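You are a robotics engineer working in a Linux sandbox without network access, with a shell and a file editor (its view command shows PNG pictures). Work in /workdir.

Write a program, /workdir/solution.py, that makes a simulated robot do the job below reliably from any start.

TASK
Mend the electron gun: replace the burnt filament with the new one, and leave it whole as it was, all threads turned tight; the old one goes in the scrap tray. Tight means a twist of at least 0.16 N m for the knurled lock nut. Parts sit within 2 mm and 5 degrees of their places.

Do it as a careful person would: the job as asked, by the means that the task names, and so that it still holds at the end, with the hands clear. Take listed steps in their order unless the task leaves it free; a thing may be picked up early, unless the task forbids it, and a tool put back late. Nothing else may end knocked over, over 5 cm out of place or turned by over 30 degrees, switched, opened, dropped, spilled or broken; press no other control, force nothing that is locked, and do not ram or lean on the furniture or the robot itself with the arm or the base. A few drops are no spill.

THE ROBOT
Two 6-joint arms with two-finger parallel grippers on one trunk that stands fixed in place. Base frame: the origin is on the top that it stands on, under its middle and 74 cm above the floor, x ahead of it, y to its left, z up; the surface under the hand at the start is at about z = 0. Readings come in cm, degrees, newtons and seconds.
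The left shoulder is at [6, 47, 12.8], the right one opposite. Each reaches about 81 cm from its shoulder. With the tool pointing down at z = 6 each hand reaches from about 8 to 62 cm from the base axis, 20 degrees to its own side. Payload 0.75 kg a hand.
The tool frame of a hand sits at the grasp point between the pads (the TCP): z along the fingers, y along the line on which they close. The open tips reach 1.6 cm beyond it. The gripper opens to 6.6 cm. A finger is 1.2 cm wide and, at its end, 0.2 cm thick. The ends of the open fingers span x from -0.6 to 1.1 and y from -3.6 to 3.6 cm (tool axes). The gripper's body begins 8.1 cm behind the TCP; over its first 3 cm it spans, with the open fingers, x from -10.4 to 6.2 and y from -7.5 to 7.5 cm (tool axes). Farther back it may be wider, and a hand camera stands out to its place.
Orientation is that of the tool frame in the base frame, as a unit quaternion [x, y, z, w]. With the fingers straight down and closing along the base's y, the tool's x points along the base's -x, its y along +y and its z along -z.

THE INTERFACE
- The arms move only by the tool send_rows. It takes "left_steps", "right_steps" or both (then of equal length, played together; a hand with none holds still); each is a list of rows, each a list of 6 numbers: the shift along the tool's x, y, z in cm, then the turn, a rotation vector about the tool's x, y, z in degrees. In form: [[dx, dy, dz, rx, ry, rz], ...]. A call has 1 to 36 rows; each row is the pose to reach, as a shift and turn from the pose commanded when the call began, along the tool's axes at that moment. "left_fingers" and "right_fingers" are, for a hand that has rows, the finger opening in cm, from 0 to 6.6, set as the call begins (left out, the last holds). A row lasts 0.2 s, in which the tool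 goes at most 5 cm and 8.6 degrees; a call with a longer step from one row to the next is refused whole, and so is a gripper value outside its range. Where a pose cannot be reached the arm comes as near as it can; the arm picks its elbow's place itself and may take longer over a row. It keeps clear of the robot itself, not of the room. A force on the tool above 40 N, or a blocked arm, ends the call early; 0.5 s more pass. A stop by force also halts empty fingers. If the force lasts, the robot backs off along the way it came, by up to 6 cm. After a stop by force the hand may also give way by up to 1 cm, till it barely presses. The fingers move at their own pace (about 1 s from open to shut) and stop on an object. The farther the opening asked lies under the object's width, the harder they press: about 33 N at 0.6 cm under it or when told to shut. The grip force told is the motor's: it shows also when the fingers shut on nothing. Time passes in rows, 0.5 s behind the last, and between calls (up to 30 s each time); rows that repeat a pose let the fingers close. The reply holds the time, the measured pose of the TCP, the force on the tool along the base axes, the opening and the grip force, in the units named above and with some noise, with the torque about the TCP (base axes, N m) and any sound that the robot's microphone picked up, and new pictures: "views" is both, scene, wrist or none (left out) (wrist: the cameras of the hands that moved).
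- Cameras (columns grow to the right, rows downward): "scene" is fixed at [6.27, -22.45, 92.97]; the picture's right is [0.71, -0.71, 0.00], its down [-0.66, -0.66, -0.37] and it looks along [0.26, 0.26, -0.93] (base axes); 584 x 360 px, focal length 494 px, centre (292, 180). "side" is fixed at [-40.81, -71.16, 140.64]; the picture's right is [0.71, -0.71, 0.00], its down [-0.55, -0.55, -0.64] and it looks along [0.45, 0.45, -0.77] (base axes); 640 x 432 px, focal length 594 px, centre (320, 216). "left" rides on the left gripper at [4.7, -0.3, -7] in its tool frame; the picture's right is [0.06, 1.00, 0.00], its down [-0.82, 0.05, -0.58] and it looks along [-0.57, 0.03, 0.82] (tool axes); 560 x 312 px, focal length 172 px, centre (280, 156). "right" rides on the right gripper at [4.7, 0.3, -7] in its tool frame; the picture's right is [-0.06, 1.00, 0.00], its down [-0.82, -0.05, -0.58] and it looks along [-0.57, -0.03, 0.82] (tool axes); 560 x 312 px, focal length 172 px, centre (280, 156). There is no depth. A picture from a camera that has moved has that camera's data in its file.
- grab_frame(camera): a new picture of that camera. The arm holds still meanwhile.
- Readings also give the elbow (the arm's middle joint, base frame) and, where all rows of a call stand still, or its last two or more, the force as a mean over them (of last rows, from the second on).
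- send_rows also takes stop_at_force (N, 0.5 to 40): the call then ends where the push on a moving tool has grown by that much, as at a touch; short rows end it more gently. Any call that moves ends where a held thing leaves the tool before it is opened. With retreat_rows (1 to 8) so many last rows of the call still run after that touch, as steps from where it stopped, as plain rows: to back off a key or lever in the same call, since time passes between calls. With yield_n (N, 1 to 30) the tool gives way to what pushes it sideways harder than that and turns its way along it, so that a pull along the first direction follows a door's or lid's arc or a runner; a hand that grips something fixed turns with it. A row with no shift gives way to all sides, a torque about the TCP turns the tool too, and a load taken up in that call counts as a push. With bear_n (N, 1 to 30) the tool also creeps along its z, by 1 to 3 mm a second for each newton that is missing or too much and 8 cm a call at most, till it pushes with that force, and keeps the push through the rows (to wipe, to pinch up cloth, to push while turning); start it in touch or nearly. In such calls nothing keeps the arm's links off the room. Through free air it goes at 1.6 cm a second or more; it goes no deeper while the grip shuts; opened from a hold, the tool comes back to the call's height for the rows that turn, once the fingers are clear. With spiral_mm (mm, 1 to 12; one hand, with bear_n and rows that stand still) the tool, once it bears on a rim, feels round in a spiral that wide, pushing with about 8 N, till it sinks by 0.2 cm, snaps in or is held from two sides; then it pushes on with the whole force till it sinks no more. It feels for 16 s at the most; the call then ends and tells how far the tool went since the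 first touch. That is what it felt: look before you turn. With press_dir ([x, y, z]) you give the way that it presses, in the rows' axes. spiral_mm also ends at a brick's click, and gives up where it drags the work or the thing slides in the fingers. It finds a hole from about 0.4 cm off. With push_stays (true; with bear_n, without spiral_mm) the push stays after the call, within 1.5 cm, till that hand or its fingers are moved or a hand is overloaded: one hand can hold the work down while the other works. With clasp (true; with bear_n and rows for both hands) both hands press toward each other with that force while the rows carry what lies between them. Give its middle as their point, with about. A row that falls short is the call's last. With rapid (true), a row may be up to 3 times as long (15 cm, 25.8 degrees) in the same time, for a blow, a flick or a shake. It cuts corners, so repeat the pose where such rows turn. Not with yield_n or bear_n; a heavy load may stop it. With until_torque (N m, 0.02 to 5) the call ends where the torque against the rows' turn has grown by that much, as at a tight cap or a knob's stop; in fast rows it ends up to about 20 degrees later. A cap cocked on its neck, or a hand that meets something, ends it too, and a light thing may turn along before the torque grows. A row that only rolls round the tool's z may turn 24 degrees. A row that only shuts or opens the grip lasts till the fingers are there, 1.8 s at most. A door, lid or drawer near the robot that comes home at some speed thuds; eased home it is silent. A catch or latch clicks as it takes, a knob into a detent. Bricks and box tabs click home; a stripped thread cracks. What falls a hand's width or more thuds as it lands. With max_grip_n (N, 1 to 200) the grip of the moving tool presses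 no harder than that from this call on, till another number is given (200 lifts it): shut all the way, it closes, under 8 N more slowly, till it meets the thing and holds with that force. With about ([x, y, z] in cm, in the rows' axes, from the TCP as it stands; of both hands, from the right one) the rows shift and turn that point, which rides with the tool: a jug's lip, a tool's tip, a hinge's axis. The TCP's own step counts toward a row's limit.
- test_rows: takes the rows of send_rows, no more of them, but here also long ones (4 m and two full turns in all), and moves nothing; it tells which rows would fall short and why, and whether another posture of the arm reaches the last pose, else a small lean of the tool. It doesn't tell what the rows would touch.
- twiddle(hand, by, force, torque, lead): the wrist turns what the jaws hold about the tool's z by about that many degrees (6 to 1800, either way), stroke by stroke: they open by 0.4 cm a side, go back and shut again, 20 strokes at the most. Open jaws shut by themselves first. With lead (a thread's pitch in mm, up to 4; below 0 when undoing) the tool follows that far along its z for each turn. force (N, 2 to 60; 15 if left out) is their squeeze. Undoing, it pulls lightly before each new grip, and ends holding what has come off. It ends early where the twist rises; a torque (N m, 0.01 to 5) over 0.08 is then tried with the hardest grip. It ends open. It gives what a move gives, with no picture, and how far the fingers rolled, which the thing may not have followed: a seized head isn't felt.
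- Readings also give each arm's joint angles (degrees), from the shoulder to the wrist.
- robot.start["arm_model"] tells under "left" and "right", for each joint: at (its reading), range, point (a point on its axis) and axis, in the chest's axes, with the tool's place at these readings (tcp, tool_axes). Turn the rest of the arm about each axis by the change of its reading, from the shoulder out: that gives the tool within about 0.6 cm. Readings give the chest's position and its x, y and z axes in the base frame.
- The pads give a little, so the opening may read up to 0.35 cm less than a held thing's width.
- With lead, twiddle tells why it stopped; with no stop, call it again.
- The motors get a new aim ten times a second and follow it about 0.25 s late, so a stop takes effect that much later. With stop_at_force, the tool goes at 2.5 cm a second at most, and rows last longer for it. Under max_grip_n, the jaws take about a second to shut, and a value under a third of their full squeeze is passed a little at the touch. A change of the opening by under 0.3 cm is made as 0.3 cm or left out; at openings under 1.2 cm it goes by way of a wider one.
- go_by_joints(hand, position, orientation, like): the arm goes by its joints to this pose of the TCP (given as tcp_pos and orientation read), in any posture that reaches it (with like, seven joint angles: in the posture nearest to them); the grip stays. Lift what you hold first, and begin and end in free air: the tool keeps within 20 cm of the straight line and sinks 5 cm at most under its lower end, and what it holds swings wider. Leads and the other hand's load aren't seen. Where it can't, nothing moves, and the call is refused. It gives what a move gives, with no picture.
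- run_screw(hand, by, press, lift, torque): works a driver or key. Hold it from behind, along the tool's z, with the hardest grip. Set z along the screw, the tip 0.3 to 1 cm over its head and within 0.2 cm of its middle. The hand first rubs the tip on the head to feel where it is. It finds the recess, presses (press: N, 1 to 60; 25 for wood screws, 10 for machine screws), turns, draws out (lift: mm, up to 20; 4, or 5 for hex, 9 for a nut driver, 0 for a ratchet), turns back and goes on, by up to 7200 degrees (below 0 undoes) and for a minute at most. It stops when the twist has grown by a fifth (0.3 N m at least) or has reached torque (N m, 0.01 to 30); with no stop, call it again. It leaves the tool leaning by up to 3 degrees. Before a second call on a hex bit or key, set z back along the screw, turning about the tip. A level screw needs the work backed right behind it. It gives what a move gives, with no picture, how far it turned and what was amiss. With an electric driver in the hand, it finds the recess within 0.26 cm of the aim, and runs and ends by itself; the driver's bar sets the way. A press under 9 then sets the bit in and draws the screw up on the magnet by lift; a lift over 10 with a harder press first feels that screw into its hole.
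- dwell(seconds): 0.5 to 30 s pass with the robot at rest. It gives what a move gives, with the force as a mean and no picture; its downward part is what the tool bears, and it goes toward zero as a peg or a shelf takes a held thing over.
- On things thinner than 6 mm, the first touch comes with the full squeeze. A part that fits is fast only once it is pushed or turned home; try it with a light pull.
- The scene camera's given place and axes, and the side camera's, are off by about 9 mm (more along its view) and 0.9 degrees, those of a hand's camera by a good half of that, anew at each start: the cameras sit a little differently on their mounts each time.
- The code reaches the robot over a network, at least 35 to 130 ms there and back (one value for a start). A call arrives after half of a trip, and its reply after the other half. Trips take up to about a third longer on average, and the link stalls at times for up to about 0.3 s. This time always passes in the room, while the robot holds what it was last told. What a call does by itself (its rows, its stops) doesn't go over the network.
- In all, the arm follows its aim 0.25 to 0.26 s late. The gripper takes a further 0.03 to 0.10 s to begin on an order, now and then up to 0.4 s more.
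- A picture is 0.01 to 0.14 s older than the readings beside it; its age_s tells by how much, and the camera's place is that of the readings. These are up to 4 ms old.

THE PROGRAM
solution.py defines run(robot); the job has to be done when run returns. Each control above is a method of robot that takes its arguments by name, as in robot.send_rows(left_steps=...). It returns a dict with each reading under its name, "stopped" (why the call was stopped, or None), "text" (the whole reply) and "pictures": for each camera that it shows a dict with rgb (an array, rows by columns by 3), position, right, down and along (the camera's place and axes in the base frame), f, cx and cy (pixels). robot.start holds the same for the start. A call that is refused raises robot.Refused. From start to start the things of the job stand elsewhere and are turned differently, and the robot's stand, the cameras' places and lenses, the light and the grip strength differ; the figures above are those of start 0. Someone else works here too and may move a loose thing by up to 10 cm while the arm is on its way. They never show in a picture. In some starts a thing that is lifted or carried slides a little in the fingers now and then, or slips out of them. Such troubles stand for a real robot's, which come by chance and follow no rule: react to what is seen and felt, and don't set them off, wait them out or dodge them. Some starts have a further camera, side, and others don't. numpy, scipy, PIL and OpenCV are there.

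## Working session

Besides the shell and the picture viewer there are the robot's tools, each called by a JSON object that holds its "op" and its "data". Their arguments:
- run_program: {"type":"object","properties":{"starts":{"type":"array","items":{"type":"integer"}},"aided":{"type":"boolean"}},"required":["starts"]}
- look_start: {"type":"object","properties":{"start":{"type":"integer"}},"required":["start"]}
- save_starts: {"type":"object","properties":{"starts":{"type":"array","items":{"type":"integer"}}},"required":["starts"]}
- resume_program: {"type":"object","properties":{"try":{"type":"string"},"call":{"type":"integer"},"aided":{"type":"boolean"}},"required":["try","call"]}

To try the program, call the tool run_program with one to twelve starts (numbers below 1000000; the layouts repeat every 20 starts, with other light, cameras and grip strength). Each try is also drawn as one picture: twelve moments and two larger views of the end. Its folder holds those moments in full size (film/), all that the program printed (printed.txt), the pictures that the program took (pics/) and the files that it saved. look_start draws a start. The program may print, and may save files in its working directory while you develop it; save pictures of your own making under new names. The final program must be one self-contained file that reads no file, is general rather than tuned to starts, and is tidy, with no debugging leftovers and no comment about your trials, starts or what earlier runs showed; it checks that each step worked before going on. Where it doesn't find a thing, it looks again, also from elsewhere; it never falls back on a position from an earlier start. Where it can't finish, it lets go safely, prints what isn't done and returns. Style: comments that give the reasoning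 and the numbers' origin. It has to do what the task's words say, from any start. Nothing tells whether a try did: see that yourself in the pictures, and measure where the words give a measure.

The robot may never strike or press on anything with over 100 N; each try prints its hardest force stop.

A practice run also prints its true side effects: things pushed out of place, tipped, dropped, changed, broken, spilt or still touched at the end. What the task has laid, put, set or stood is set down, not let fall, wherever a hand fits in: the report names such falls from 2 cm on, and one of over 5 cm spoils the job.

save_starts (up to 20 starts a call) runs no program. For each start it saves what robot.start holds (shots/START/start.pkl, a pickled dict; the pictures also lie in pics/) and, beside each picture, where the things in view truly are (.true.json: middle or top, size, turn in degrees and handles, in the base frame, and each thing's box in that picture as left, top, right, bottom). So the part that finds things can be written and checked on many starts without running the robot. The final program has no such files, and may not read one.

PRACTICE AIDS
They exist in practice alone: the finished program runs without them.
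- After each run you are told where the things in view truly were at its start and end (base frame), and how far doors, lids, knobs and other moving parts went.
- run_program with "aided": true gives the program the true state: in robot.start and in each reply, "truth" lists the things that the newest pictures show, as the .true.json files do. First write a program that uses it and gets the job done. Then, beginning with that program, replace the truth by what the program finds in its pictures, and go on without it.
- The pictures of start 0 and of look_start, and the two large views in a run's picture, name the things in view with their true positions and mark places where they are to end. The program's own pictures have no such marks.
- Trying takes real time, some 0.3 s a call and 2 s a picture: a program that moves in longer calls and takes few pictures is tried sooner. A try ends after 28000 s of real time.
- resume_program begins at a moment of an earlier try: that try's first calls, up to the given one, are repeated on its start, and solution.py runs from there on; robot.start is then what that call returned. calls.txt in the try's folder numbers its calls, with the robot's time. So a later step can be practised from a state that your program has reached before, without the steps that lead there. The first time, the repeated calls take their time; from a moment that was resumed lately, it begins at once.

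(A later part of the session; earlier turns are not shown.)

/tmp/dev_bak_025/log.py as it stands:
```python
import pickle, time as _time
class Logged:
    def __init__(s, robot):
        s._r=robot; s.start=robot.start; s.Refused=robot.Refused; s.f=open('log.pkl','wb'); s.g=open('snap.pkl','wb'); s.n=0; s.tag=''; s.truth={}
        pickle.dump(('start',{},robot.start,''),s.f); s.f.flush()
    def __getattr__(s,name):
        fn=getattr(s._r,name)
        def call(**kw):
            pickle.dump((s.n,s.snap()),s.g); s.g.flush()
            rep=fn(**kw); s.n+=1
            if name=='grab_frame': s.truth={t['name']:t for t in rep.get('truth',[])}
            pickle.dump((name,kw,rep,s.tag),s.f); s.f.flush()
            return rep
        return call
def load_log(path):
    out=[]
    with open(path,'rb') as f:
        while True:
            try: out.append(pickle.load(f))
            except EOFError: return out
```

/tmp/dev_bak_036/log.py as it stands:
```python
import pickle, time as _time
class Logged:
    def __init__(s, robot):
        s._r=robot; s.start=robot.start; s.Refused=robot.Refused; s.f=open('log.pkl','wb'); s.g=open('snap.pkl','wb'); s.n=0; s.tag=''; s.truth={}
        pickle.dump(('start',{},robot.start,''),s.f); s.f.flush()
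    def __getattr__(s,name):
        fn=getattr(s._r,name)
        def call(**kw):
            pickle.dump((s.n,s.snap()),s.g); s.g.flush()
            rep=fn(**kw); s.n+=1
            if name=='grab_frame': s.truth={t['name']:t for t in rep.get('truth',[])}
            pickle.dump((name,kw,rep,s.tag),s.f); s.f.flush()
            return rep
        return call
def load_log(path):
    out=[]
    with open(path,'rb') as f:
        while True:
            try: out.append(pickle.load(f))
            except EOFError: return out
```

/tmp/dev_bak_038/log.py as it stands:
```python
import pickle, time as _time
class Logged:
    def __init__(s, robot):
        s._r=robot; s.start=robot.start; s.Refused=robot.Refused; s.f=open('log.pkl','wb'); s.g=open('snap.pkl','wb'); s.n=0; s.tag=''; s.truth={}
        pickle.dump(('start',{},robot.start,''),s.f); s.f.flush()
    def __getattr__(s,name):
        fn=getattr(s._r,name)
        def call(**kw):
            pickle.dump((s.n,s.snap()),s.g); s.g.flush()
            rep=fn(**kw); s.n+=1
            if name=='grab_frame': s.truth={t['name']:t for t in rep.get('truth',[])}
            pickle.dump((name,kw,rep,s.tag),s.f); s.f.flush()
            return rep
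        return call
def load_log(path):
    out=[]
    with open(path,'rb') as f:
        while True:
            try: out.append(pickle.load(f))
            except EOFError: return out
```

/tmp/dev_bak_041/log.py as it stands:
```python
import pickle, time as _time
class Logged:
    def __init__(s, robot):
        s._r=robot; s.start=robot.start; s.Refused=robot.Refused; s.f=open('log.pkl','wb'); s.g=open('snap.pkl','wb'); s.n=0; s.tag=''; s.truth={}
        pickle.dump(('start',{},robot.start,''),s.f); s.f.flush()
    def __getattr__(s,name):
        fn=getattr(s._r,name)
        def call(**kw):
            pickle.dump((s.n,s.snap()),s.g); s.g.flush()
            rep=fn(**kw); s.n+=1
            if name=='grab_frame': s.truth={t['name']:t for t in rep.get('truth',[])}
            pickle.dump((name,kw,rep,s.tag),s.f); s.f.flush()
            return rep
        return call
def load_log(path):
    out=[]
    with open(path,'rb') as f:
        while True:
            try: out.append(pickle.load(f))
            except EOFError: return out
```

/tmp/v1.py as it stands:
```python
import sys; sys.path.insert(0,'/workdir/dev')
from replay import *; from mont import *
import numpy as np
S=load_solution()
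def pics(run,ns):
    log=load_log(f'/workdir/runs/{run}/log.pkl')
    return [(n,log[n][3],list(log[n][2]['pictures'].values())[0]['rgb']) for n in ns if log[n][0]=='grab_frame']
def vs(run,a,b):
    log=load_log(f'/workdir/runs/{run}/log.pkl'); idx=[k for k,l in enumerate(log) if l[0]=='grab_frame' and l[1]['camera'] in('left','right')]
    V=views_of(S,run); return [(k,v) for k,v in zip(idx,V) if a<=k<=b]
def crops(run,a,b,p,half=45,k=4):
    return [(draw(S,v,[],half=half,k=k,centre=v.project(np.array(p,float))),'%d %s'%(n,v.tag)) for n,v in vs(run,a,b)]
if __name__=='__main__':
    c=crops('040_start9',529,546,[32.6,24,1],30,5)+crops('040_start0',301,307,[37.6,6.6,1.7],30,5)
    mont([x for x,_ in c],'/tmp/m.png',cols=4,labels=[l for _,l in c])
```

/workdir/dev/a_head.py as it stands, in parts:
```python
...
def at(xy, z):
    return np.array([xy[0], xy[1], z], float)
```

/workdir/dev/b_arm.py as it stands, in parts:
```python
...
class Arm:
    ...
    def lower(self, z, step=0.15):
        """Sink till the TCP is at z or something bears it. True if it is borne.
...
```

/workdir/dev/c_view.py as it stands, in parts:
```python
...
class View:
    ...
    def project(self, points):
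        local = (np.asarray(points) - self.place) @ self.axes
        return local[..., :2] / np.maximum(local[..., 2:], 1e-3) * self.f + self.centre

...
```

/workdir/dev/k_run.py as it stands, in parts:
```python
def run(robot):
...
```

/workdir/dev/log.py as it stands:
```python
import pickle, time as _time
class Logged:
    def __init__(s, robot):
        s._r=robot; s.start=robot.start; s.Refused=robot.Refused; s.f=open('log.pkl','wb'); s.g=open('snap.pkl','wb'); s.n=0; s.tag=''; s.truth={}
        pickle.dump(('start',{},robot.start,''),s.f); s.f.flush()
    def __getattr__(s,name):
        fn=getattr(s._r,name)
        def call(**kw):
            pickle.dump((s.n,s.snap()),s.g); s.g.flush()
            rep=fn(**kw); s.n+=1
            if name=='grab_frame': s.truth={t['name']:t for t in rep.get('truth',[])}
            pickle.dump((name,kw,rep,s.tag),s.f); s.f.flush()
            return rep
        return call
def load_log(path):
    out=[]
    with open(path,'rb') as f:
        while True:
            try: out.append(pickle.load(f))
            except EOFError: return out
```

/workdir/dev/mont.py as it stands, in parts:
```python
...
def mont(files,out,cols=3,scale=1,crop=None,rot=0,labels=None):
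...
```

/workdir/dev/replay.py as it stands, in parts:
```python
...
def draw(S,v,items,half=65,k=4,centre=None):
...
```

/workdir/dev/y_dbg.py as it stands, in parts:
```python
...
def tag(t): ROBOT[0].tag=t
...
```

{"op": "run_program", "data": {"starts": [1,13,17,20,22,26,29,30,31,32,34,36], "aided": true}}

```text
start 1: the program ran to its end; ended at 1386 s after 721 calls; force stops 0; side effects: none; picture: runs/042_start1/film.png
truly, at the start (base frame, cm): new filament middle [32.3, -2.4, 1.5], turned -5.0 degrees; dust cap middle [23.0, -0.5, 9.3], turned -90.0 degrees; knurled lock nut middle [23.0, -0.5, 7.3], turned -90.0 degrees; scrap top [36.0, 22.6, 0.4], turned -84.0 degrees; leaflet middle [53.5, -10.6, 13.3], turned -84.0 degrees; filament holder middle [23.1, 17.3, 0.8], turned -82.0 degrees; scrap tray middle [36.0, 22.6, 1.3], turned -84.0 degrees
truly, at the end (base frame, cm): new filament middle [23.0, -0.5, 7.9], turned 90.0 degrees; dust cap middle [23.0, -0.5, 9.3], turned -91.0 degrees; knurled lock nut middle [23.0, -0.5, 7.3], turned -110.0 degrees; burnt filament middle [36.1, 22.2, 1.9], turned -89.0 degrees; scrap top [36.0, 22.6, 0.4], turned -84.0 degrees; filament holder middle [23.1, 17.3, 0.8], turned -82.0 degrees; scrap tray middle [36.0, 22.6, 1.3], turned -84.0 degrees; curing box door middle [45.7, 73.9, 25.2], turned to 0.0 degrees (shut 0.0, open 110.0); curing box middle [35.1, 77.0, 24.5], turned 90.0 degrees; leaflet middle [53.5, -10.6, 13.3], turned -84.0 degrees
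truly, parts that move: curing box door turns from 0 (shut) to 110 (open) degrees: 0 at the start, 0 to 0 on the way, 0 at the end
Hitch: the dust cap sits off the middle.
The gun is mended.

start 13: the program ran to its end; ended at 1421 s after 755 calls; force stops 0; side effects: none; picture: runs/042_start13/film.png
truly, at the start (base frame, cm): new filament middle [34.5, -3.0, 1.5], turned 112.0 degrees; dust cap middle [23.0, -0.5, 9.3], turned -90.0 degrees; knurled lock nut middle [23.0, -0.5, 7.3], turned -90.0 degrees; scrap top [36.5, 7.1, 0.4], turned -91.0 degrees; scrap tray middle [36.5, 7.1, 1.3], turned -91.0 degrees; filament holder middle [25.4, 15.2, 0.8], turned -69.0 degrees; leaflet middle [53.9, -3.6, 13.3], turned -93.0 degrees
truly, at the end (base frame, cm): new filament middle [23.0, -0.5, 7.9], turned 90.0 degrees; dust cap middle [22.9, -0.6, 9.3], turned -93.0 degrees; knurled lock nut middle [23.0, -0.5, 7.3], turned -116.0 degrees; burnt filament middle [37.4, 7.7, 1.7], turned -50.0 degrees; scrap top [36.6, 7.1, 0.4], turned -91.0 degrees; filament holder middle [25.4, 15.2, 0.8], turned -69.0 degrees; scrap tray middle [36.6, 7.1, 1.3], turned -91.0 degrees; curing box door middle [45.7, 73.9, 25.2], turned to 0.0 degrees (shut 0.0, open 110.0); curing box middle [35.1, 77.0, 24.5], turned 90.0 degrees
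truly, parts that move: curing box door turns from 0 (shut) to 110 (open) degrees: 0 at the start, 0 to 0 on the way, 0 at the end
Hitch: the dust cap sits off the middle.
The gun is mended.

start 17: the program ran to its end; ended at 1478 s after 806 calls; force stops 0; side effects: none; picture: runs/042_start17/film.png
truly, at the start (base frame, cm): new filament middle [10.1, 3.6, 1.5], turned -163.0 degrees; dust cap middle [23.0, -0.5, 9.3], turned -90.0 degrees; knurled lock nut middle [23.0, -0.5, 7.3], turned -90.0 degrees; scrap top [34.4, 6.2, 0.4], turned -74.0 degrees; scrap tray middle [34.4, 6.2, 1.3], turned -74.0 degrees; filament holder middle [19.3, 17.8, 0.8], turned -83.0 degrees; leaflet middle [54.3, 9.4, 13.3], turned -84.0 degrees
truly, at the end (base frame, cm): new filament middle [23.0, -0.5, 7.9], turned 90.0 degrees; centring collar middle [23.0, -0.5, 8.0], turned -89.0 degrees; copper spacer middle [22.9, -0.5, 8.7], turned -89.0 degrees; dust cap middle [23.0, -0.5, 9.3], turned -89.0 degrees; knurled lock nut middle [23.0, -0.5, 7.3], turned -117.0 degrees; burnt filament middle [34.6, 5.9, 1.9], turned -90.0 degrees; scrap top [34.5, 6.2, 0.4], turned -74.0 degrees; filament holder middle [19.3, 17.8, 0.8], turned -83.0 degrees; scrap tray middle [34.5, 6.2, 1.3], turned -74.0 degrees; curing box door middle [45.7, 73.9, 25.2], turned to 0.0 degrees (shut 0.0, open 110.0); curing box middle [35.1, 77.0, 24.5], turned 90.0 degrees
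truly, parts that move: curing box door turns from 0 (shut) to 110 (open) degrees: 0 at the start, 0 to 0 on the way, 0 at the end
Hitch: the dust cap sits off the middle.
Hitch: the dust cap sits off the middle.
Hitch: the dust cap sits off the middle.
The gun is mended.

start 20: the program ran to its end; ended at 1259 s after 673 calls; force stops 0; side effects: none; picture: runs/042_start20/film.png
truly, at the start (base frame, cm): new filament middle [31.5, -6.7, 1.5], turned -143.0 degrees; dust cap middle [23.0, -0.5, 9.3], turned -90.0 degrees; knurled lock nut middle [23.0, -0.5, 7.3], turned -90.0 degrees; scrap top [36.1, 7.0, 0.4], turned -90.0 degrees; leaflet middle [55.2, -6.0, 13.3], turned -88.0 degrees; filament holder middle [24.0, 13.5, 0.8], turned -91.0 degrees; scrap tray middle [36.1, 7.0, 1.3], turned -90.0 degrees
truly, at the end (base frame, cm): new filament middle [23.0, -0.5, 7.9], turned -90.0 degrees; centring collar middle [23.0, -0.5, 8.0], turned -89.0 degrees; copper spacer middle [23.0, -0.5, 8.7], turned -90.0 degrees; grid cap middle [22.9, -0.5, 8.5], turned -86.0 degrees; dust cap middle [22.9, -0.5, 9.3], turned -99.0 degrees; knurled lock nut middle [23.0, -0.5, 7.3], turned -110.0 degrees; burnt filament middle [36.1, 6.8, 1.9], turned -130.0 degrees; scrap top [36.1, 6.9, 0.4], turned -90.0 degrees; filament holder middle [24.0, 13.5, 0.8], turned -91.0 degrees; scrap tray middle [36.1, 6.9, 1.3], turned -90.0 degrees; curing box door middle [45.7, 73.9, 25.2], turned to 0.0 degrees (shut 0.0, open 110.0); curing box middle [35.1, 77.0, 24.5], turned 90.0 degrees
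truly, parts that move: curing box door turns from 0 (shut) to 110 (open) degrees: 0 at the start, 0 to 0 on the way, 0 at the end
The gun is mended.

start 22: the program ran to its end; ended at 1288 s after 669 calls; force stops 0; side effects: none; picture: runs/042_start22/film.png
truly, at the start (base frame, cm): new filament middle [9.1, 3.9, 1.5], turned 164.0 degrees; dust cap middle [18.0, -0.5, 9.3], turned -90.0 degrees; knurled lock nut middle [18.0, -0.5, 7.3], turned -90.0 degrees; scrap top [31.4, 17.1, 0.4], turned -76.0 degrees; leaflet middle [41.1, -12.7, 13.3], turned -91.0 degrees; scrap tray middle [31.4, 17.1, 1.3], turned -76.0 degrees; filament holder middle [19.7, 18.4, 0.8], turned -114.0 degrees; leaflet middle [72.6, 9.5, 13.3], turned 90.0 degrees
truly, at the end (base frame, cm): new filament middle [18.0, -0.5, 7.9], turned 88.0 degrees; centring collar middle [18.0, -0.5, 8.0], turned -87.0 degrees; copper spacer middle [18.0, -0.5, 8.7], turned -87.0 degrees; dust cap middle [17.9, -0.4, 9.3], turned -89.0 degrees; knurled lock nut middle [18.0, -0.5, 7.3], turned -175.0 degrees; burnt filament middle [32.4, 17.1, 1.7], turned -91.0 degrees; scrap top [31.5, 17.1, 0.4], turned -76.0 degrees; filament holder middle [19.7, 18.4, 0.8], turned -114.0 degrees; scrap tray middle [31.5, 17.1, 1.3], turned -76.0 degrees; leaflet middle [41.1, -12.7, 13.3], turned -91.0 degrees; curing box door middle [40.7, 73.9, 25.2], turned to 0.0 degrees (shut 0.0, open 110.0); curing box middle [30.1, 77.0, 24.5], turned 90.0 degrees
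truly, parts that move: curing box door turns from 0 (shut) to 110 (open) degrees: 0 at the start, 0 to 0 on the way, 0 at the end
The gun is mended.

start 26: the program ran to its end; ended at 1276 s after 694 calls; force stops 0; side effects: none; picture: runs/042_start26/film.png
truly, at the start (base frame, cm): new filament middle [27.1, -3.3, 2.5], turned -25.0 degrees; dust cap middle [23.0, -0.5, 9.3], turned -90.0 degrees; knurled lock nut middle [23.0, -0.5, 7.3], turned -90.0 degrees; scrap top [31.8, 16.3, 0.4], turned -85.0 degrees; scrap tray middle [31.8, 16.3, 1.3], turned -85.0 degrees; filament holder middle [21.8, 19.6, 0.8], turned -95.0 degrees; leaflet middle [53.7, 8.4, 13.3], turned -88.0 degrees
truly, at the end (base frame, cm): new filament middle [23.0, -0.5, 7.9], turned -90.0 degrees; dust cap middle [23.0, -0.6, 9.3], turned -92.0 degrees; knurled lock nut middle [23.0, -0.5, 7.3], turned -176.0 degrees; burnt filament middle [31.7, 16.0, 1.9], turned -90.0 degrees; scrap top [31.8, 16.3, 0.4], turned -85.0 degrees; filament holder middle [21.8, 19.6, 0.8], turned -95.0 degrees; scrap tray middle [31.8, 16.3, 1.3], turned -85.0 degrees; curing box door middle [45.7, 73.9, 25.2], turned to 0.0 degrees (shut 0.0, open 110.0); curing box middle [35.1, 77.0, 24.5], turned 90.0 degrees
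truly, parts that move: curing box door turns from 0 (shut) to 110 (open) degrees: 0 at the start, 0 to 0 on the way, 0 at the end
The gun is mended.

start 29: the program ran to its end; ended at 1343 s after 689 calls; force stops 0; side effects: none; picture: runs/042_start29/film.png
truly, at the start (base frame, cm): new filament middle [11.2, 12.9, 1.3], turned -180.0 degrees; dust cap middle [23.0, -0.5, 9.3], turned -90.0 degrees; knurled lock nut middle [23.0, -0.5, 7.3], turned -90.0 degrees; scrap top [34.8, 15.8, 0.4], turned 77.0 degrees; scrap tray middle [34.8, 15.8, 1.3], turned 77.0 degrees; filament holder middle [23.1, 20.7, 0.8], turned -106.0 degrees; leaflet middle [53.2, -2.8, 13.3], turned -92.0 degrees
truly, at the end (base frame, cm): new filament middle [23.0, -0.5, 7.9], turned -88.0 degrees; centring collar middle [22.9, -0.5, 8.0], turned -86.0 degrees; copper spacer middle [23.0, -0.5, 8.7], turned -86.0 degrees; dust cap middle [23.0, -0.5, 9.3], turned -91.0 degrees; knurled lock nut middle [23.0, -0.5, 7.3], turned -114.0 degrees; burnt filament middle [34.6, 15.6, 1.9], turned -89.0 degrees; scrap top [34.8, 15.8, 0.4], turned 77.0 degrees; filament holder middle [23.1, 20.7, 0.8], turned -106.0 degrees; scrap tray middle [34.8, 15.8, 1.3], turned 77.0 degrees; curing box door middle [45.7, 73.9, 25.2], turned to 0.0 degrees (shut 0.0, open 110.0); curing box middle [35.1, 77.0, 24.5], turned 90.0 degrees
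truly, parts that move: curing box door turns from 0 (shut) to 110 (open) degrees: 0 at the start, 0 to 0 on the way, 0 at the end
The gun is mended.

start 30: the program ran to its end; ended at 3634 s after 1894 calls; force stops 0; side effects: none; picture: runs/042_start30/film.png
truly, at the start (base frame, cm): new filament middle [20.3, -0.1, 2.5], turned 96.0 degrees; dust cap middle [23.0, 4.5, 9.3], turned -90.0 degrees; knurled lock nut middle [23.0, 4.5, 7.3], turned -90.0 degrees; scrap top [32.2, 20.9, 0.4], turned -125.0 degrees; scrap tray middle [32.2, 20.9, 1.3], turned -125.0 degrees; filament holder middle [19.3, 22.8, 0.8], turned -88.0 degrees; leaflet middle [55.1, 10.7, 13.3], turned -86.0 degrees
truly, at the end (base frame, cm): new filament middle [23.0, 4.5, 7.9], turned 90.0 degrees; centring collar middle [23.0, 4.5, 8.0], turned -80.0 degrees; copper spacer middle [23.0, 4.5, 8.7], turned -80.0 degrees; dust cap middle [23.0, 4.5, 9.3], turned -91.0 degrees; knurled lock nut middle [23.0, 4.5, 7.3], turned -123.0 degrees; burnt filament middle [33.7, 20.4, 1.7], turned -88.0 degrees; scrap top [32.2, 20.9, 0.4], turned -125.0 degrees; filament holder middle [19.3, 22.8, 0.8], turned -88.0 degrees; scrap tray middle [32.2, 20.9, 1.3], turned -125.0 degrees
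Hitch: the right hand's pictures do not fit the gun's plate.
Hitch: the collar with its spacer does not go into its place.
Hitch: the collar with its spacer does not go into its place.
Hitch: the collar with its spacer does not go into its place.
Hitch: the collar with its spacer does not go into its place.
The gun is mended.

start 31: the program ran to its end; ended at 1289 s after 696 calls; force stops 0; side effects: none; picture: runs/042_start31/film.png
truly, at the start (base frame, cm): new filament middle [15.7, 14.2, 1.5], turned 75.0 degrees; dust cap middle [23.0, -0.5, 9.3], turned -90.0 degrees; knurled lock nut middle [23.0, -0.5, 7.3], turned -90.0 degrees; scrap top [37.0, 20.2, 0.4], turned -67.0 degrees; leaflet middle [55.5, 1.2, 13.3], turned -87.0 degrees; filament holder middle [25.5, 15.1, 0.8], turned -88.0 degrees; scrap tray middle [37.0, 20.2, 1.3], turned -67.0 degrees
truly, at the end (base frame, cm): new filament middle [23.0, -0.5, 7.9], turned 90.0 degrees; centring collar middle [23.0, -0.5, 8.0], turned -89.0 degrees; copper spacer middle [23.0, -0.5, 8.7], turned -89.0 degrees; dust cap middle [23.0, -0.6, 9.3], turned -89.0 degrees; knurled lock nut middle [23.0, -0.5, 7.3], turned -117.0 degrees; burnt filament middle [38.1, 20.5, 1.7], turned -62.0 degrees; scrap top [37.0, 20.2, 0.4], turned -67.0 degrees; filament holder middle [25.5, 15.1, 0.8], turned -88.0 degrees; scrap tray middle [37.0, 20.2, 1.3], turned -67.0 degrees; curing box door middle [45.7, 73.9, 25.2], turned to 0.0 degrees (shut 0.0, open 110.0); curing box middle [35.1, 77.0, 24.5], turned 90.0 degrees
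truly, parts that move: curing box door turns from 0 (shut) to 110 (open) degrees: 0 at the start, 0 to 0 on the way, 0 at the end
Hitch: the dust cap sits off the middle.
The gun is mended.

start 32: the program ran to its end; ended at 1735 s after 935 calls; force stops 0; side effects: none; picture: runs/042_start32/film.png
truly, at the start (base frame, cm): new filament middle [25.0, -5.5, 2.5], turned 142.0 degrees; dust cap middle [23.0, -0.5, 9.3], turned -90.0 degrees; knurled lock nut middle [23.0, -0.5, 7.3], turned -90.0 degrees; scrap top [35.2, 15.7, 0.4], turned -88.0 degrees; scrap tray middle [35.2, 15.7, 1.3], turned -88.0 degrees; filament holder middle [24.2, 13.2, 0.8], turned -99.0 degrees; leaflet middle [52.1, 1.0, 13.3], turned -91.0 degrees
truly, at the end (base frame, cm): new filament middle [23.0, -0.5, 7.9], turned 90.0 degrees; dust cap middle [23.0, -0.5, 9.3], turned -87.0 degrees; knurled lock nut middle [23.0, -0.5, 7.3], turned -114.0 degrees; burnt filament middle [34.9, 15.4, 1.9], turned -39.0 degrees; scrap top [35.2, 15.6, 0.4], turned -88.0 degrees; filament holder middle [24.2, 13.2, 0.8], turned -99.0 degrees; scrap tray middle [35.2, 15.6, 1.3], turned -88.0 degrees; curing box door middle [45.7, 73.9, 25.2], turned to 0.0 degrees (shut 0.0, open 110.0); curing box middle [35.1, 77.0, 24.5], turned 90.0 degrees
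truly, parts that move: curing box door turns from 0 (shut) to 110 (open) degrees: 0 at the start, 0 to 0 on the way, 0 at the end
Hitch: the grid cap has to be seen to first.
Hitch: the dust cap sits off the middle.
Hitch: the dust cap sits off the middle.
Hitch: the dust cap sits off the middle.
The gun is mended.

start 34: the program ran to its end; ended at 1391 s after 766 calls; force stops 0; side effects: none; picture: runs/042_start34/film.png
truly, at the start (base frame, cm): new filament middle [21.6, -8.3, 1.3], turned -7.0 degrees; dust cap middle [23.0, -0.5, 9.3], turned -90.0 degrees; knurled lock nut middle [23.0, -0.5, 7.3], turned -90.0 degrees; scrap top [33.9, 20.6, 0.4], turned -92.0 degrees; scrap tray middle [33.9, 20.6, 1.3], turned -92.0 degrees; filament holder middle [18.6, 13.4, 0.8], turned -130.0 degrees; leaflet middle [55.7, -1.6, 13.3], turned -88.0 degrees
truly, at the end (base frame, cm): new filament middle [23.0, -0.5, 7.9], turned 90.0 degrees; dust cap middle [23.0, -0.5, 9.3], turned -89.0 degrees; knurled lock nut middle [23.0, -0.5, 7.3], turned -110.0 degrees; burnt filament middle [34.9, 20.1, 1.7], turned -89.0 degrees; scrap top [33.9, 20.6, 0.4], turned -92.0 degrees; scrap tray middle [33.9, 20.6, 1.3], turned -92.0 degrees; filament holder middle [18.6, 13.4, 0.8], turned -130.0 degrees; curing box middle [35.1, 77.0, 24.5], turned 90.0 degrees
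The gun is mended.

start 36: the program ran to its end; ended at 1542 s after 815 calls; force stops 0; side effects: none; picture: runs/042_start36/film.png
truly, at the start (base frame, cm): new filament middle [36.1, 9.7, 1.5], turned -144.0 degrees; dust cap middle [23.0, 4.5, 9.3], turned -90.0 degrees; knurled lock nut middle [23.0, 4.5, 7.3], turned -90.0 degrees; scrap top [37.7, 23.7, 0.4], turned -86.0 degrees; leaflet middle [54.1, -2.7, 13.3], turned -90.0 degrees; filament holder middle [23.5, 24.4, 0.8], turned -121.0 degrees; scrap tray middle [37.7, 23.7, 1.3], turned -86.0 degrees
truly, at the end (base frame, cm): new filament middle [23.0, 4.5, 7.9], turned -90.0 degrees; centring collar middle [20.9, -5.7, 0.8], turned -101.0 degrees; copper spacer middle [22.4, 4.5, 8.2], turned -84.0 degrees; grid cap middle [15.7, -8.4, 1.2], turned -86.0 degrees; dust cap middle [17.2, -18.8, 1.1], turned -90.0 degrees; knurled lock nut middle [25.8, -18.8, 0.9], turned -107.0 degrees; burnt filament middle [38.3, 23.4, 1.9], turned -89.0 degrees; scrap top [37.7, 23.7, 0.4], turned -86.0 degrees; filament holder middle [23.5, 24.4, 0.8], turned -121.0 degrees; scrap tray middle [37.7, 23.7, 1.3], turned -86.0 degrees
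Hitch: the collar with its spacer has to be seen to first.
Hitch: the left arm cannot reach [27.2  2.3 20. ].
Hitch: the left arm cannot reach [27.2  2.3 20. ].
Hitch: the left arm cannot reach [27.2  2.3 20. ].
Hitch: the left arm cannot reach [27.2  2.3 20. ].
Hitch: the left arm cannot reach [27.2  2.3 20. ].
Hitch: the left arm cannot reach [27.2  2.3 20. ].
Hitch: the left arm cannot reach [27.2  2.3 20. ].
Hitch: the left arm cannot reach [27.2  2.3 20. ].
Hitch: the left arm cannot reach [27.2  2.3 20. ].
Stopped, as the left arm cannot reach [27.2  2.3 20. ]. Not done: fit the grid cap; fit the lock nut; fit the dust cap.
```

```bash
cd /workdir; grep -n "== " runs/042_start36/notes.txt; awk '/== fit the collar/{f=1} f' runs/042_start36/notes.txt | cut -c1-230 | head -90
```

```text
1:0: == measure the gun's place
6:85: == take off the dust cap
13:122: == take off the lock nut
32:203: == take off the grid cap
39:238: == take off the collar with its spacer
46:272: == put the burnt filament in the scrap tray
54:313: == fit the new filament
64:369: == fit the collar with its spacer
76:424: == fit the grid cap
369: == fit the collar with its spacer
377: examined collar with its spacer [26.32 -8.48] [(0, 0.92, 175), 3] p [ 2.638e+01 -8.480e+00 -1.000e-02] t0 y-0 s0.92 e174
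379: pre collar with its spacer [0.03 0.01 -0.00] -0.09 0.83 yaw -0 False
385: gripped collar with its spacer miss [-0.07 0.11 0.08] w 3.25 in hand [-0.13 -0.02 1.87] [0.44 -2.12 -0.30] 0.10 0.88
390: SLID? [0.04 0.00 0.00] 0.64 0.88
390: hold [-0.06 -0.02 1.91] [0.27 6.21 -0.33] 0.21 0.76
390: target [0.02 -0.06 -0.00] 89.50 0.22
416: lowered collar with its spacer off [0.00 0.00] miss [-0.01 -0.00] 3 True [-0.08 0.04 -0.17] yaw -0
416:        2.21/0.01/-0.1 2.05/0.01/0.9 1.98/0.09/2.3 1.94/0.20/3.2 1.64/0.05/-0.8 1.57/0.13/0.4 1.16/-0.13/0.0 1.15/0.01/0.2 0.98/-0.02/-1.2 0.97/0.12/1.9 0.88/0.19/1.8 0.84/0.30/2.8 0.69/0.30/1.9 0.35/0.11/1.4 -0.07/-0.17/-2.8 
424: on gun? collar with its spacer [-0.53 0.08 -0.03] 0.00 0.02 0.41 True [(0, 0.41), (0, 0.28), (1, 0.39)]
424:   tumbled None
424:   T filament [23.0, 4.5, 7.9] y-91.0 t0; spacer [22.4, 4.6, 8.2] y-84.0 t26;
424: == fit the grid cap
431: examined grid cap [17.16 -8.80] [(0, 0.89, 162), 3] p [17.14 -8.77 -0.04] t0 y0 s0.89 e161
433: pre grid cap [-0.02 -0.01 -0.00] 0.05 0.95 yaw -0 False
438: gripped grid cap miss [0.02 0.10 0.12] w 3.95 in hand [-0.03 -0.01 2.45] [0.08 -0.70 -0.36] -0.17 0.88
442: hold [-0.04 -0.01 2.45] [0.07 -0.78 -0.36] -0.25 0.84
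442: target [0.03 0.00 -0.00] 89.50 0.21
460: lowered grid cap off [0.00 0.00] miss [-0.03 0.00] 4 True [-0.03 0.02 1.11] yaw 0
460:        2.25/-0.06/0.4 2.18/0.02/2.4 2.13/0.12/-0.8 1.98/0.12/2.6 1.69/-0.01/1.8 1.61/0.06/-0.5 1.24/-0.16/-1.1 1.23/-0.03/0.2 1.22/0.12/2.6 1.12/0.16/-0.6 1.12/0.31/2.3 1.11/0.45/6.5
463: hold [-0.03 -0.01 2.46] [0.05 -0.54 -0.36] -0.26 0.84
463: target [0.05 -0.05 0.00] 89.50 0.27
463: HITCH the collar with its spacer has to be seen to first
466: hold [-0.03 -0.01 2.46] [0.07 -0.52 -0.36] -0.26 0.92
466: park [17.15 -8.73] -0.00 0 1.00 0.02
468: hold [-0.04 -0.00 2.47] [0.12 -0.57 -0.36] -0.25 0.91
468: park [15.65 -8.73] -0.00 0 1.00 0.00
471: hold [-0.04 -0.00 2.47] [0.09 -0.36 -0.36] -0.15 0.88
484: set grid cap 0.00 True [0.11 0.22 -0.04] 0.94/0.11/-0.2 0.85/0.17/1.1 0.60/0.07/0.4 0.57/0.19/0.8 0.20/-0.03/-0.1 0.20/0.11/2.2 0.19/0.26/1.9 -0.02/0.20/1.7 -0.03/0.34/3.2 -0.03/0.49/4.7 -0.04/0.63/7.3
493: on gun? collar with its spacer [-0.53 -0.01 0.13] 0.00 -0.01 0.40 True [(0, 0.4), (0, 0.26), (2, 0.39)]
493:   tumbled None
493:   T filament [23.0, 4.5, 7.9] y-90.0 t0; spacer [22.4, 4.5, 8.2] y-84.0 t27;
495: park [26.15 -8.73] -0.00 0.00 1.00 0.02
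497: park [26.15 -10.23] -0.00 0.00 1.00 0.00
502: on gun? collar with its spacer [-0.54 0.01 0.17] 0.00 0.00 0.38 True [(0, 0.38), (0, 0.29), (2, 0.38)]
502:   tumbled None
511: examined collar with its spacer [20.78 -5.60] [(0, 0.51, 38), 3] None
521: examined collar with its spacer [26.16 6.37] [(0, 0.29, -15), 0] None
530: HITCH the left arm cannot reach [27.2  2.3 20. ]
536: on gun? collar with its spacer [-0.53 -0.00 0.01] 0.00 0.00 0.31 True [(0, 0.31), (0, 0.26), (6, 0.36)]
536:   tumbled None
536:   T filament [23.0, 4.5, 7.9] y-90.0 t0; spacer [22.4, 4.5, 8.2] y-84.0 t27;
541: on gun? collar with its spacer [-0.53 0.01 0.10] 0.00 -0.01 0.38 True [(0, 0.38), (0, 0.3), (1, 0.39)]
541:   tumbled None
550: examined collar with its spacer [20.78 -5.60] [(0, 0.54, 47), 3] None
560: examined collar with its spacer [26.07 6.50] [(0, 0.3, -16), 0] None
569: HITCH the left arm cannot reach [27.2  2.3 20. ]
575: on gun? collar with its spacer [-0.48 -0.02 -0.11] 0.00 0.00 0.38 True [(0, 0.38), (0, 0.29), (4, 0.5)]
575:   tumbled None
575:   T filament [23.0, 4.5, 7.9] y-90.0 t0; spacer [22.4, 4.5, 8.2] y-84.0 t27;
580: on gun? collar with its spacer [-0.53 0.04 -0.18] 0.00 0.04 0.37 True [(0, 0.37), (0, 0.29), (5, 0.43)]
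580:   tumbled None
589: examined collar with its spacer [20.86 -5.52] [(0, 0.55, 51), 3] None
598: HITCH the left arm cannot reach [27.2  2.3 20. ]
604: on gun? collar with its spacer [-0.56 0.03 0.22] 0.00 -0.01 0.42 True [(0, 0.42), (0, 0.32), (1, 0.39)]
604:   tumbled None
604:   T filament [23.0, 4.5, 7.9] y-90.0 t0; spacer [22.4, 4.5, 8.2] y-84.0 t27;
608: on gun? collar with its spacer [-0.48 0.03 -0.34] 0.00 0.05 0.42 True [(0, 0.42), (0, 0.3), (4, 0.5)]
608:   tumbled None
617: examined collar with its spacer [20.77 -5.55] [(0, 0.56, 53), 3] None
627: examined collar with its spacer [26.17 6.23] [(0, 0.41, 1), 0] None
636: HITCH the left arm cannot reach [27.2  2.3 20. ]
643: on gun? collar with its spacer [-0.51 -0.00 -0.04] 0.00 -0.01 0.37 True [(0, 0.37), (0, 0.28), (5, 0.46)]
643:   tumbled None
643:   T filament [23.0, 4.5, 7.9] y-90.0 t0; spacer [22.4, 4.5, 8.2] y-84.0 t27;
647: on gun? collar with its spacer [-0.55 0.00 0.16] 0.00 -0.01 0.38 True [(0, 0.38), (0, 0.27), (6, 0.37)]
647:   tumbled None
656: examined collar with its spacer [20.76 -5.50] [(0, 0.55, 51), 3] None
665: HITCH the left arm cannot reach [27.2  2.3 20. ]
672: on gun? collar with its spacer [-0.53 0.00 0.17] 0.00 -0.00 0.35 True [(0, 0.35), (0, 0.25), (2, 0.36)]
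672:   tumbled None
672:   T filament [23.0, 4.5, 7.9] y-90.0 t0; spacer [22.4, 4.5, 8.2] y-84.0 t27;
677: on gun? collar with its spacer [-0.52 0.01 0.12] 0.00 -0.03 0.38 True [(0, 0.38), (0, 0.26), (2, 0.41)]
677:   tumbled None
686: examined collar with its spacer [20.89 -5.54] [(0, 0.54, 48), 3] None
697: examined collar with its spacer [26.13 6.26] [(0, 0.27, -23), 0] None
706: HITCH the left arm cannot reach [27.2  2.3 20. ]
713: on gun? collar with its spacer [-0.46 0.05 -0.11] 0.00 -0.00 0.35 True [(0, 0.35), (0, 0.31), (4, 0.36)]
713:   tumbled None
713:   T filament [23.0, 4.5, 7.9] y-90.0 t0; spacer [22.4, 4.5, 8.2] y-84.0 t27;
718: on gun? collar with its spacer [-0.48 -0.03 -0.10] 0.00 -0.01 0.37 True [(0, 0.37), (0, 0.27), (3, 0.36)]
718:   tumbled None
727: examined collar with its spacer [20.88 -5.54] [(0, 0.54, 47), 3] None
736: examined collar with its spacer [26.14 6.38] [(0, 0.28, -18), 0] None
745: HITCH the left arm cannot reach [27.2  2.3 20. ]
751: on gun? collar with its spacer [-0.48 0.01 -0.00] 0.00 0.02 0.35 True [(0, 0.35), (0, 0.28), (1, 0.36)]
751:   tumbled None
751:   T filament [23.0, 4.5, 7.9] y-90.0 t0; spacer [22.4, 4.5, 8.2] y-84.0 t27;
755: on gun? collar with its spacer [-0.53 0.02 0.12] 0.00 -0.01 0.38 True [(0, 0.38), (0, 0.28), (0, 0.39)]
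755:   tumbled None
```

```bash
cd /workdir; awk '/== fit the new/{f=1} /== fit the grid/{f=0} f' runs/042_start30/notes.txt | grep -v "^[0-9]*:        " | cut -c1-190 | head -100
```

```text
367: == fit the new filament
377: examined new filament [19.96 -0.02] [(0, 0.71, 123), 2] p [19.71 -0.2   1.76] t0 y-83 s0.71 e123
381: pre new filament [-0.03 0.02 -0.00] -83.34 0.84 yaw 30 False
387: gripped new filament miss [-0.01 -0.09 0.12] w 2.44 in hand [-0.02 0.02 1.86] [0.10 0.12 113.14] 0.49 0.17
392: SLID? [-0.01 0.20 -0.00] 0.22 0.17
392: hold [-0.06 0.37 1.87] [-3.87 -3.82 111.54] 0.48 0.83
392: target [0.10 0.01 0.00] 90.34 0.22
411: lowered new filament off [0.00 0.00] miss [0.05 0.01] 8 True [-0.06 -0.06 0.68] yaw 22
414: hold [-0.05 0.37 1.87] [-3.64 -3.64 111.62] 0.37 0.88
414: target [-0.13 -0.07 0.00] 90.28 0.37
432: lowered new filament off [-0.03 0.00] miss [-0.03 0.02] 3 True [-0.06 0.02 0.73] yaw 22
435: hold [-0.05 0.37 1.87] [-3.48 -3.52 111.85] 0.32 0.85
435: target [-0.10 0.01 0.00] 90.26 0.19
447: lowered new filament off [0.00 -0.05] miss [0.01 0.03] 1 True [0.10 0.20 0.81] yaw 22
450: hold [-0.05 0.37 1.87] [-3.32 -3.35 111.67] 0.33 0.88
450: target [0.03 0.06 0.00] 90.37 0.19
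463: lowered new filament off [-0.03 -0.08] miss [0.04 -0.01] 1 True [-0.06 -0.04 0.65] yaw 22
466: hold [-0.04 0.37 1.87] [-3.16 -3.14 111.29] 0.34 0.87
466: target [-0.01 0.10 0.00] 90.37 0.18
482: lowered new filament off [0.00 0.10] miss [-0.00 0.03] 5 True [0.03 -0.00 0.79] yaw 22
485: hold [-0.04 0.36 1.87] [-3.11 -3.06 111.86] 0.30 0.90
485: target [0.06 0.06 -0.00] 90.51 0.17
503: lowered new filament off [-0.10 -0.05] miss [-0.03 -0.01] 1 True [-0.06 -0.02 0.01] yaw 22
514: on gun? new filament [0.03 0.02 -0.13] 0.00 -87.67 0.44 True [(0, 0.44), (0, 0.2), (4, 0.44)]
514:   tumbled None
514:   T filament [23.0, 4.5, 7.9] y90.0 t0;
514: == fit the collar with its spacer
521: examined collar with its spacer [25.48 -8.58] [(0, 0.9, 163), 3] p [25.42 -8.63 -0.07] t0 y-0 s0.90 e162
523: pre collar with its spacer [-0.01 0.01 -0.00] -0.18 0.91 yaw -0 False
529: gripped collar with its spacer miss [-0.04 0.00 -0.10] w 3.28 in hand [-0.09 -0.03 1.74] [-0.08 -0.17 0.10] -0.09 0.24
534: hold [-0.06 -0.03 1.74] [-0.10 -0.02 0.10] -0.23 0.22
534: target [-0.03 0.01 -0.00] 90.36 0.25
556: lowered collar with its spacer off [0.00 0.00] miss [-0.01 0.01] 5 True [-0.09 0.10 0.91] yaw 0
559: hold [-0.05 -0.04 1.75] [-0.09 -0.15 0.10] -0.41 0.26
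559: target [0.01 0.00 0.00] 90.36 0.21
578: lowered collar with its spacer off [0.03 0.00] miss [-0.01 -0.00] 5 True [-0.07 0.14 0.89] yaw 0
581: hold [-0.03 -0.03 1.75] [-0.07 -0.19 0.10] -0.37 0.31
581: target [-0.02 0.01 0.00] 90.36 0.29
603: lowered collar with its spacer off [-0.05 -0.03] miss [0.05 0.06] 8 True [-0.05 0.13 0.91] yaw -0
606: hold [-0.05 -0.07 1.75] [-0.05 -0.33 0.10] -0.48 0.27
606: target [0.02 0.01 0.00] 90.36 0.20
628: lowered collar with its spacer off [-0.03 -0.08] miss [0.06 -0.02] 8 True [0.02 -0.03 0.90] yaw -0
631: hold [-0.05 -0.06 1.75] [-0.01 -0.17 0.10] -0.52 0.24
631: target [0.02 0.03 0.00] 90.36 0.09
650: lowered collar with its spacer off [-0.10 0.00] miss [0.00 -0.02] 6 True [-0.10 -0.06 0.87] yaw -0
653: hold [-0.06 -0.05 1.76] [0.03 -0.14 0.10] -0.58 0.25
653: target [0.01 0.01 0.00] 90.36 0.15
670: lowered collar with its spacer off [0.08 0.08] miss [-0.01 0.01] 2 True [-0.04 0.04 0.88] yaw -0
673: hold [-0.05 -0.06 1.76] [0.05 -0.13 0.10] -0.56 0.28
673: target [-0.03 0.05 -0.00] 90.36 0.18
691: lowered collar with its spacer off [-0.08 0.10] miss [0.01 0.02] 4 True [-0.05 0.03 0.87] yaw -0
694: hold [-0.07 -0.05 1.77] [0.10 -0.09 0.10] -0.59 0.24
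694: target [0.03 0.02 0.00] 90.36 0.11
716: lowered collar with its spacer off [0.12 -0.05] miss [-0.01 0.05] 8 True [-0.09 0.09 0.88] yaw -0
719: hold [-0.08 -0.05 1.77] [0.14 -0.16 0.10] -0.60 0.29
719: target [-0.01 -0.04 -0.00] 90.36 0.28
743: lowered collar with its spacer off [-0.05 -0.12] miss [0.08 0.02] 8 True [0.10 0.03 0.85] yaw -0
746: hold [-0.07 -0.05 1.77] [0.17 -0.17 0.10] -0.66 0.29
746: park [25.56 -8.43] -0.00 0 0.98 0.00
749: hold [-0.08 -0.05 1.78] [0.20 -0.31 0.10] -0.60 0.24
762: set collar with its spacer 0.00 True [0.22 0.16 -0.05] 0.79/0.14/0.9 0.62/0.12/0.7 0.58/0.22/-0.4 0.59/0.38/0.7 0.25/0.19/-0.8 0.15/0.24/1.3 -0.01/0.23/1.0 -0.05/0.34/4.4 -0.05/0.49/4.4
765: HITCH the collar with its spacer does not go into its place
775: on gun? new filament [0.01 0.00 -0.13] 0.00 -89.85 0.48 True [(0, 0.48), (0, 0.24), (4, 0.46)]
775:   tumbled None
775:   T filament [23.0, 4.5, 7.9] y90.0 t0;
782: examined collar with its spacer [25.78 -8.27] [(0, 0.89, 161), 3] p [25.88 -7.8  -0.07] t0 y-0 s0.89 e160
784: pre collar with its spacer [-0.04 -0.01 -0.00] -0.22 0.93 yaw -0 False
789: gripped collar with its spacer miss [-0.11 -0.05 0.06] w 3.28 in hand [-0.16 -0.05 1.90] [-0.02 -0.28 0.15] -0.28 0.26
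794: hold [-0.15 -0.05 1.91] [0.01 -0.33 0.15] -0.37 0.25
794: target [-0.00 0.00 0.00] 90.36 0.20
813: lowered collar with its spacer off [0.00 0.00] miss [-0.03 0.02] 7 True [-0.04 0.10 0.90] yaw -0
816: hold [-0.12 -0.04 1.91] [0.01 -0.20 0.15] -0.40 0.23
816: target [0.05 0.01 0.00] 90.36 0.09
832: lowered collar with its spacer off [0.03 -0.03] miss [0.02 -0.01] 1 True [0.02 0.02 0.90] yaw -0
835: hold [-0.09 -0.05 1.91] [0.02 -0.13 0.15] -0.36 0.24
835: target [0.00 0.05 0.00] 90.36 0.05
855: lowered collar with its spacer off [-0.03 0.00] miss [0.09 -0.08] 8 True [0.07 -0.05 0.89] yaw -0
858: hold [-0.04 -0.06 1.91] [0.03 0.17 0.15] -0.31 0.31
858: target [0.02 0.00 0.00] 90.36 0.11
876: lowered collar with its spacer off [-0.03 0.05] miss [0.02 -0.00] 3 True [-0.02 0.02 0.89] yaw -0
879: hold [-0.04 -0.06 1.91] [0.06 0.37 0.15] -0.30 0.26
879: target [-0.02 0.02 -0.00] 90.36 0.23
896: lowered collar with its spacer off [-0.08 -0.05] miss [0.04 -0.00] 6 True [0.04 -0.02 0.90] yaw -0
899: hold [-0.05 -0.05 1.92] [0.06 0.52 0.15] -0.28 0.27
899: target [-0.00 -0.01 -0.00] 90.36 0.16
914: lowered collar with its spacer off [0.05 0.10] miss [-0.02 0.02] 2 True [-0.08 0.05 0.89] yaw -0
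917: hold [-0.04 -0.06 1.92] [0.09 0.71 0.15] -0.27 0.26
917: target [-0.02 0.01 -0.00] 90.36 0.27
930: lowered collar with its spacer off [-0.12 0.00] miss [0.01 -0.01] 1 True [-0.08 -0.06 0.87] yaw 0
933: hold [-0.04 -0.05 1.92] [0.08 0.82 0.15] -0.31 0.28
933: target [0.02 -0.01 0.00] 90.36 0.27
950: lowered collar with its spacer off [0.12 0.03] miss [-0.02 0.01] 5 True [-0.03 0.00 0.89] yaw 0
953: hold [-0.04 -0.05 1.92] [0.10 0.90 0.15] -0.29 0.27
953: target [-0.00 0.00 0.00] 90.36 0.18
975: lowered collar with its spacer off [-0.05 -0.12] miss [0.00 -0.10] 8 True [-0.09 -0.18 0.71] yaw 0
978: hold [-0.05 -0.05 1.93] [0.13 0.88 0.15] -0.22 0.24
978: park [25.56 -8.43] -0.00 0 0.99 0.00
981: hold [-0.04 -0.06 1.93] [0.14 0.96 0.15] -0.28 0.26
995: set collar with its spacer 0.00 True [0.20 0.10 -0.04] 1.14/0.03/1.7 0.88/-0.07/0.1 0.77/-0.03/2.4 0.72/0.07/1.6 0.58/0.07/0.7 0.46/0.11/1.9 0.33/0.13/1.8 0.17/0.12/1.4 -0.04/0.06/2.0 -
998: HITCH the collar with its spacer does not go into its place
```

```bash
cd /workdir; cat > /tmp/v2.py <<'E'
import sys; sys.path.insert(0,'/tmp')
from v1 import *
import gc
def grab(run,ranges,half=60,k=3):
    out=[]
    for n,v in vs(run,0,1e9):
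        if any(a<=n<=b for a,b in ranges):
            c=v.project(v.tcp+v.tool@[-0.5,0,0.8]) if not v.tag.startswith('gun') else v.project(S.at(G,8))
            out.append((draw(S,v,[],half=half,k=k,centre=c),'%s %d %s'%(run[-2:],n,v.tag)))
    return out
if __name__=='__main__':
    G=[23,4.5]; c=grab('042_start36',[(378,424)]); gc.collect()
    c+=grab('042_start30',[(386,392),(522,534),(789,794)])
    mont([x for x,_ in c],'/tmp/m.png',cols=4,labels=[l for _,l in c])
E
timeout 300 python3 /tmp/v2.py; python3 - <<'E'
import sys; sys.path.insert(0,'/workdir/dev')
from log import *
L=load_log('/workdir/runs/042_start36/log.pkl')
for n in range(384,393):
    k,kw,r,t=L[n]; print(n,k,r.get('right_tcp_pos'),r.get('right_width'),r.get('stopped'),[x for x in r['text'].split('\n') if 'sound' in x.lower() or 'heard' in x.lower()],[(t['name'],t['centre'],t.get('tilt')) for t in r.get('truth',[]) if t['name'] in('centring collar','copper spacer')] if k=='grab_frame' else '')
E
```

```text
384 send_rows [26.16, -7.63, 1.45] 3.25 None [] 
385 grab_frame None None None [] [('centring collar', [26.3, -8.2, 0.8], 0), ('copper spacer', [26.3, -8.2, 1.5], 0)]
386 send_rows [26.03, -7.72, 3.78] 3.25 None [] 
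387 send_rows [26.0, -7.79, 5.95] 3.25 None [] 
388 send_rows [26.66, 5.43, 12.35] 3.08 None [] 
389 send_rows [26.72, 5.45, 12.68] 3.08 None [] 
390 grab_frame None None None [] [('centring collar', [20.9, -5.7, 0.8], 180), ('copper spacer', [27.0, 4.6, 12.9], 10)]
391 send_rows [22.7, 5.42, 11.59] 3.08 None [] 
392 send_rows [22.75, 5.38, 11.07] 3.08 None [] 
```

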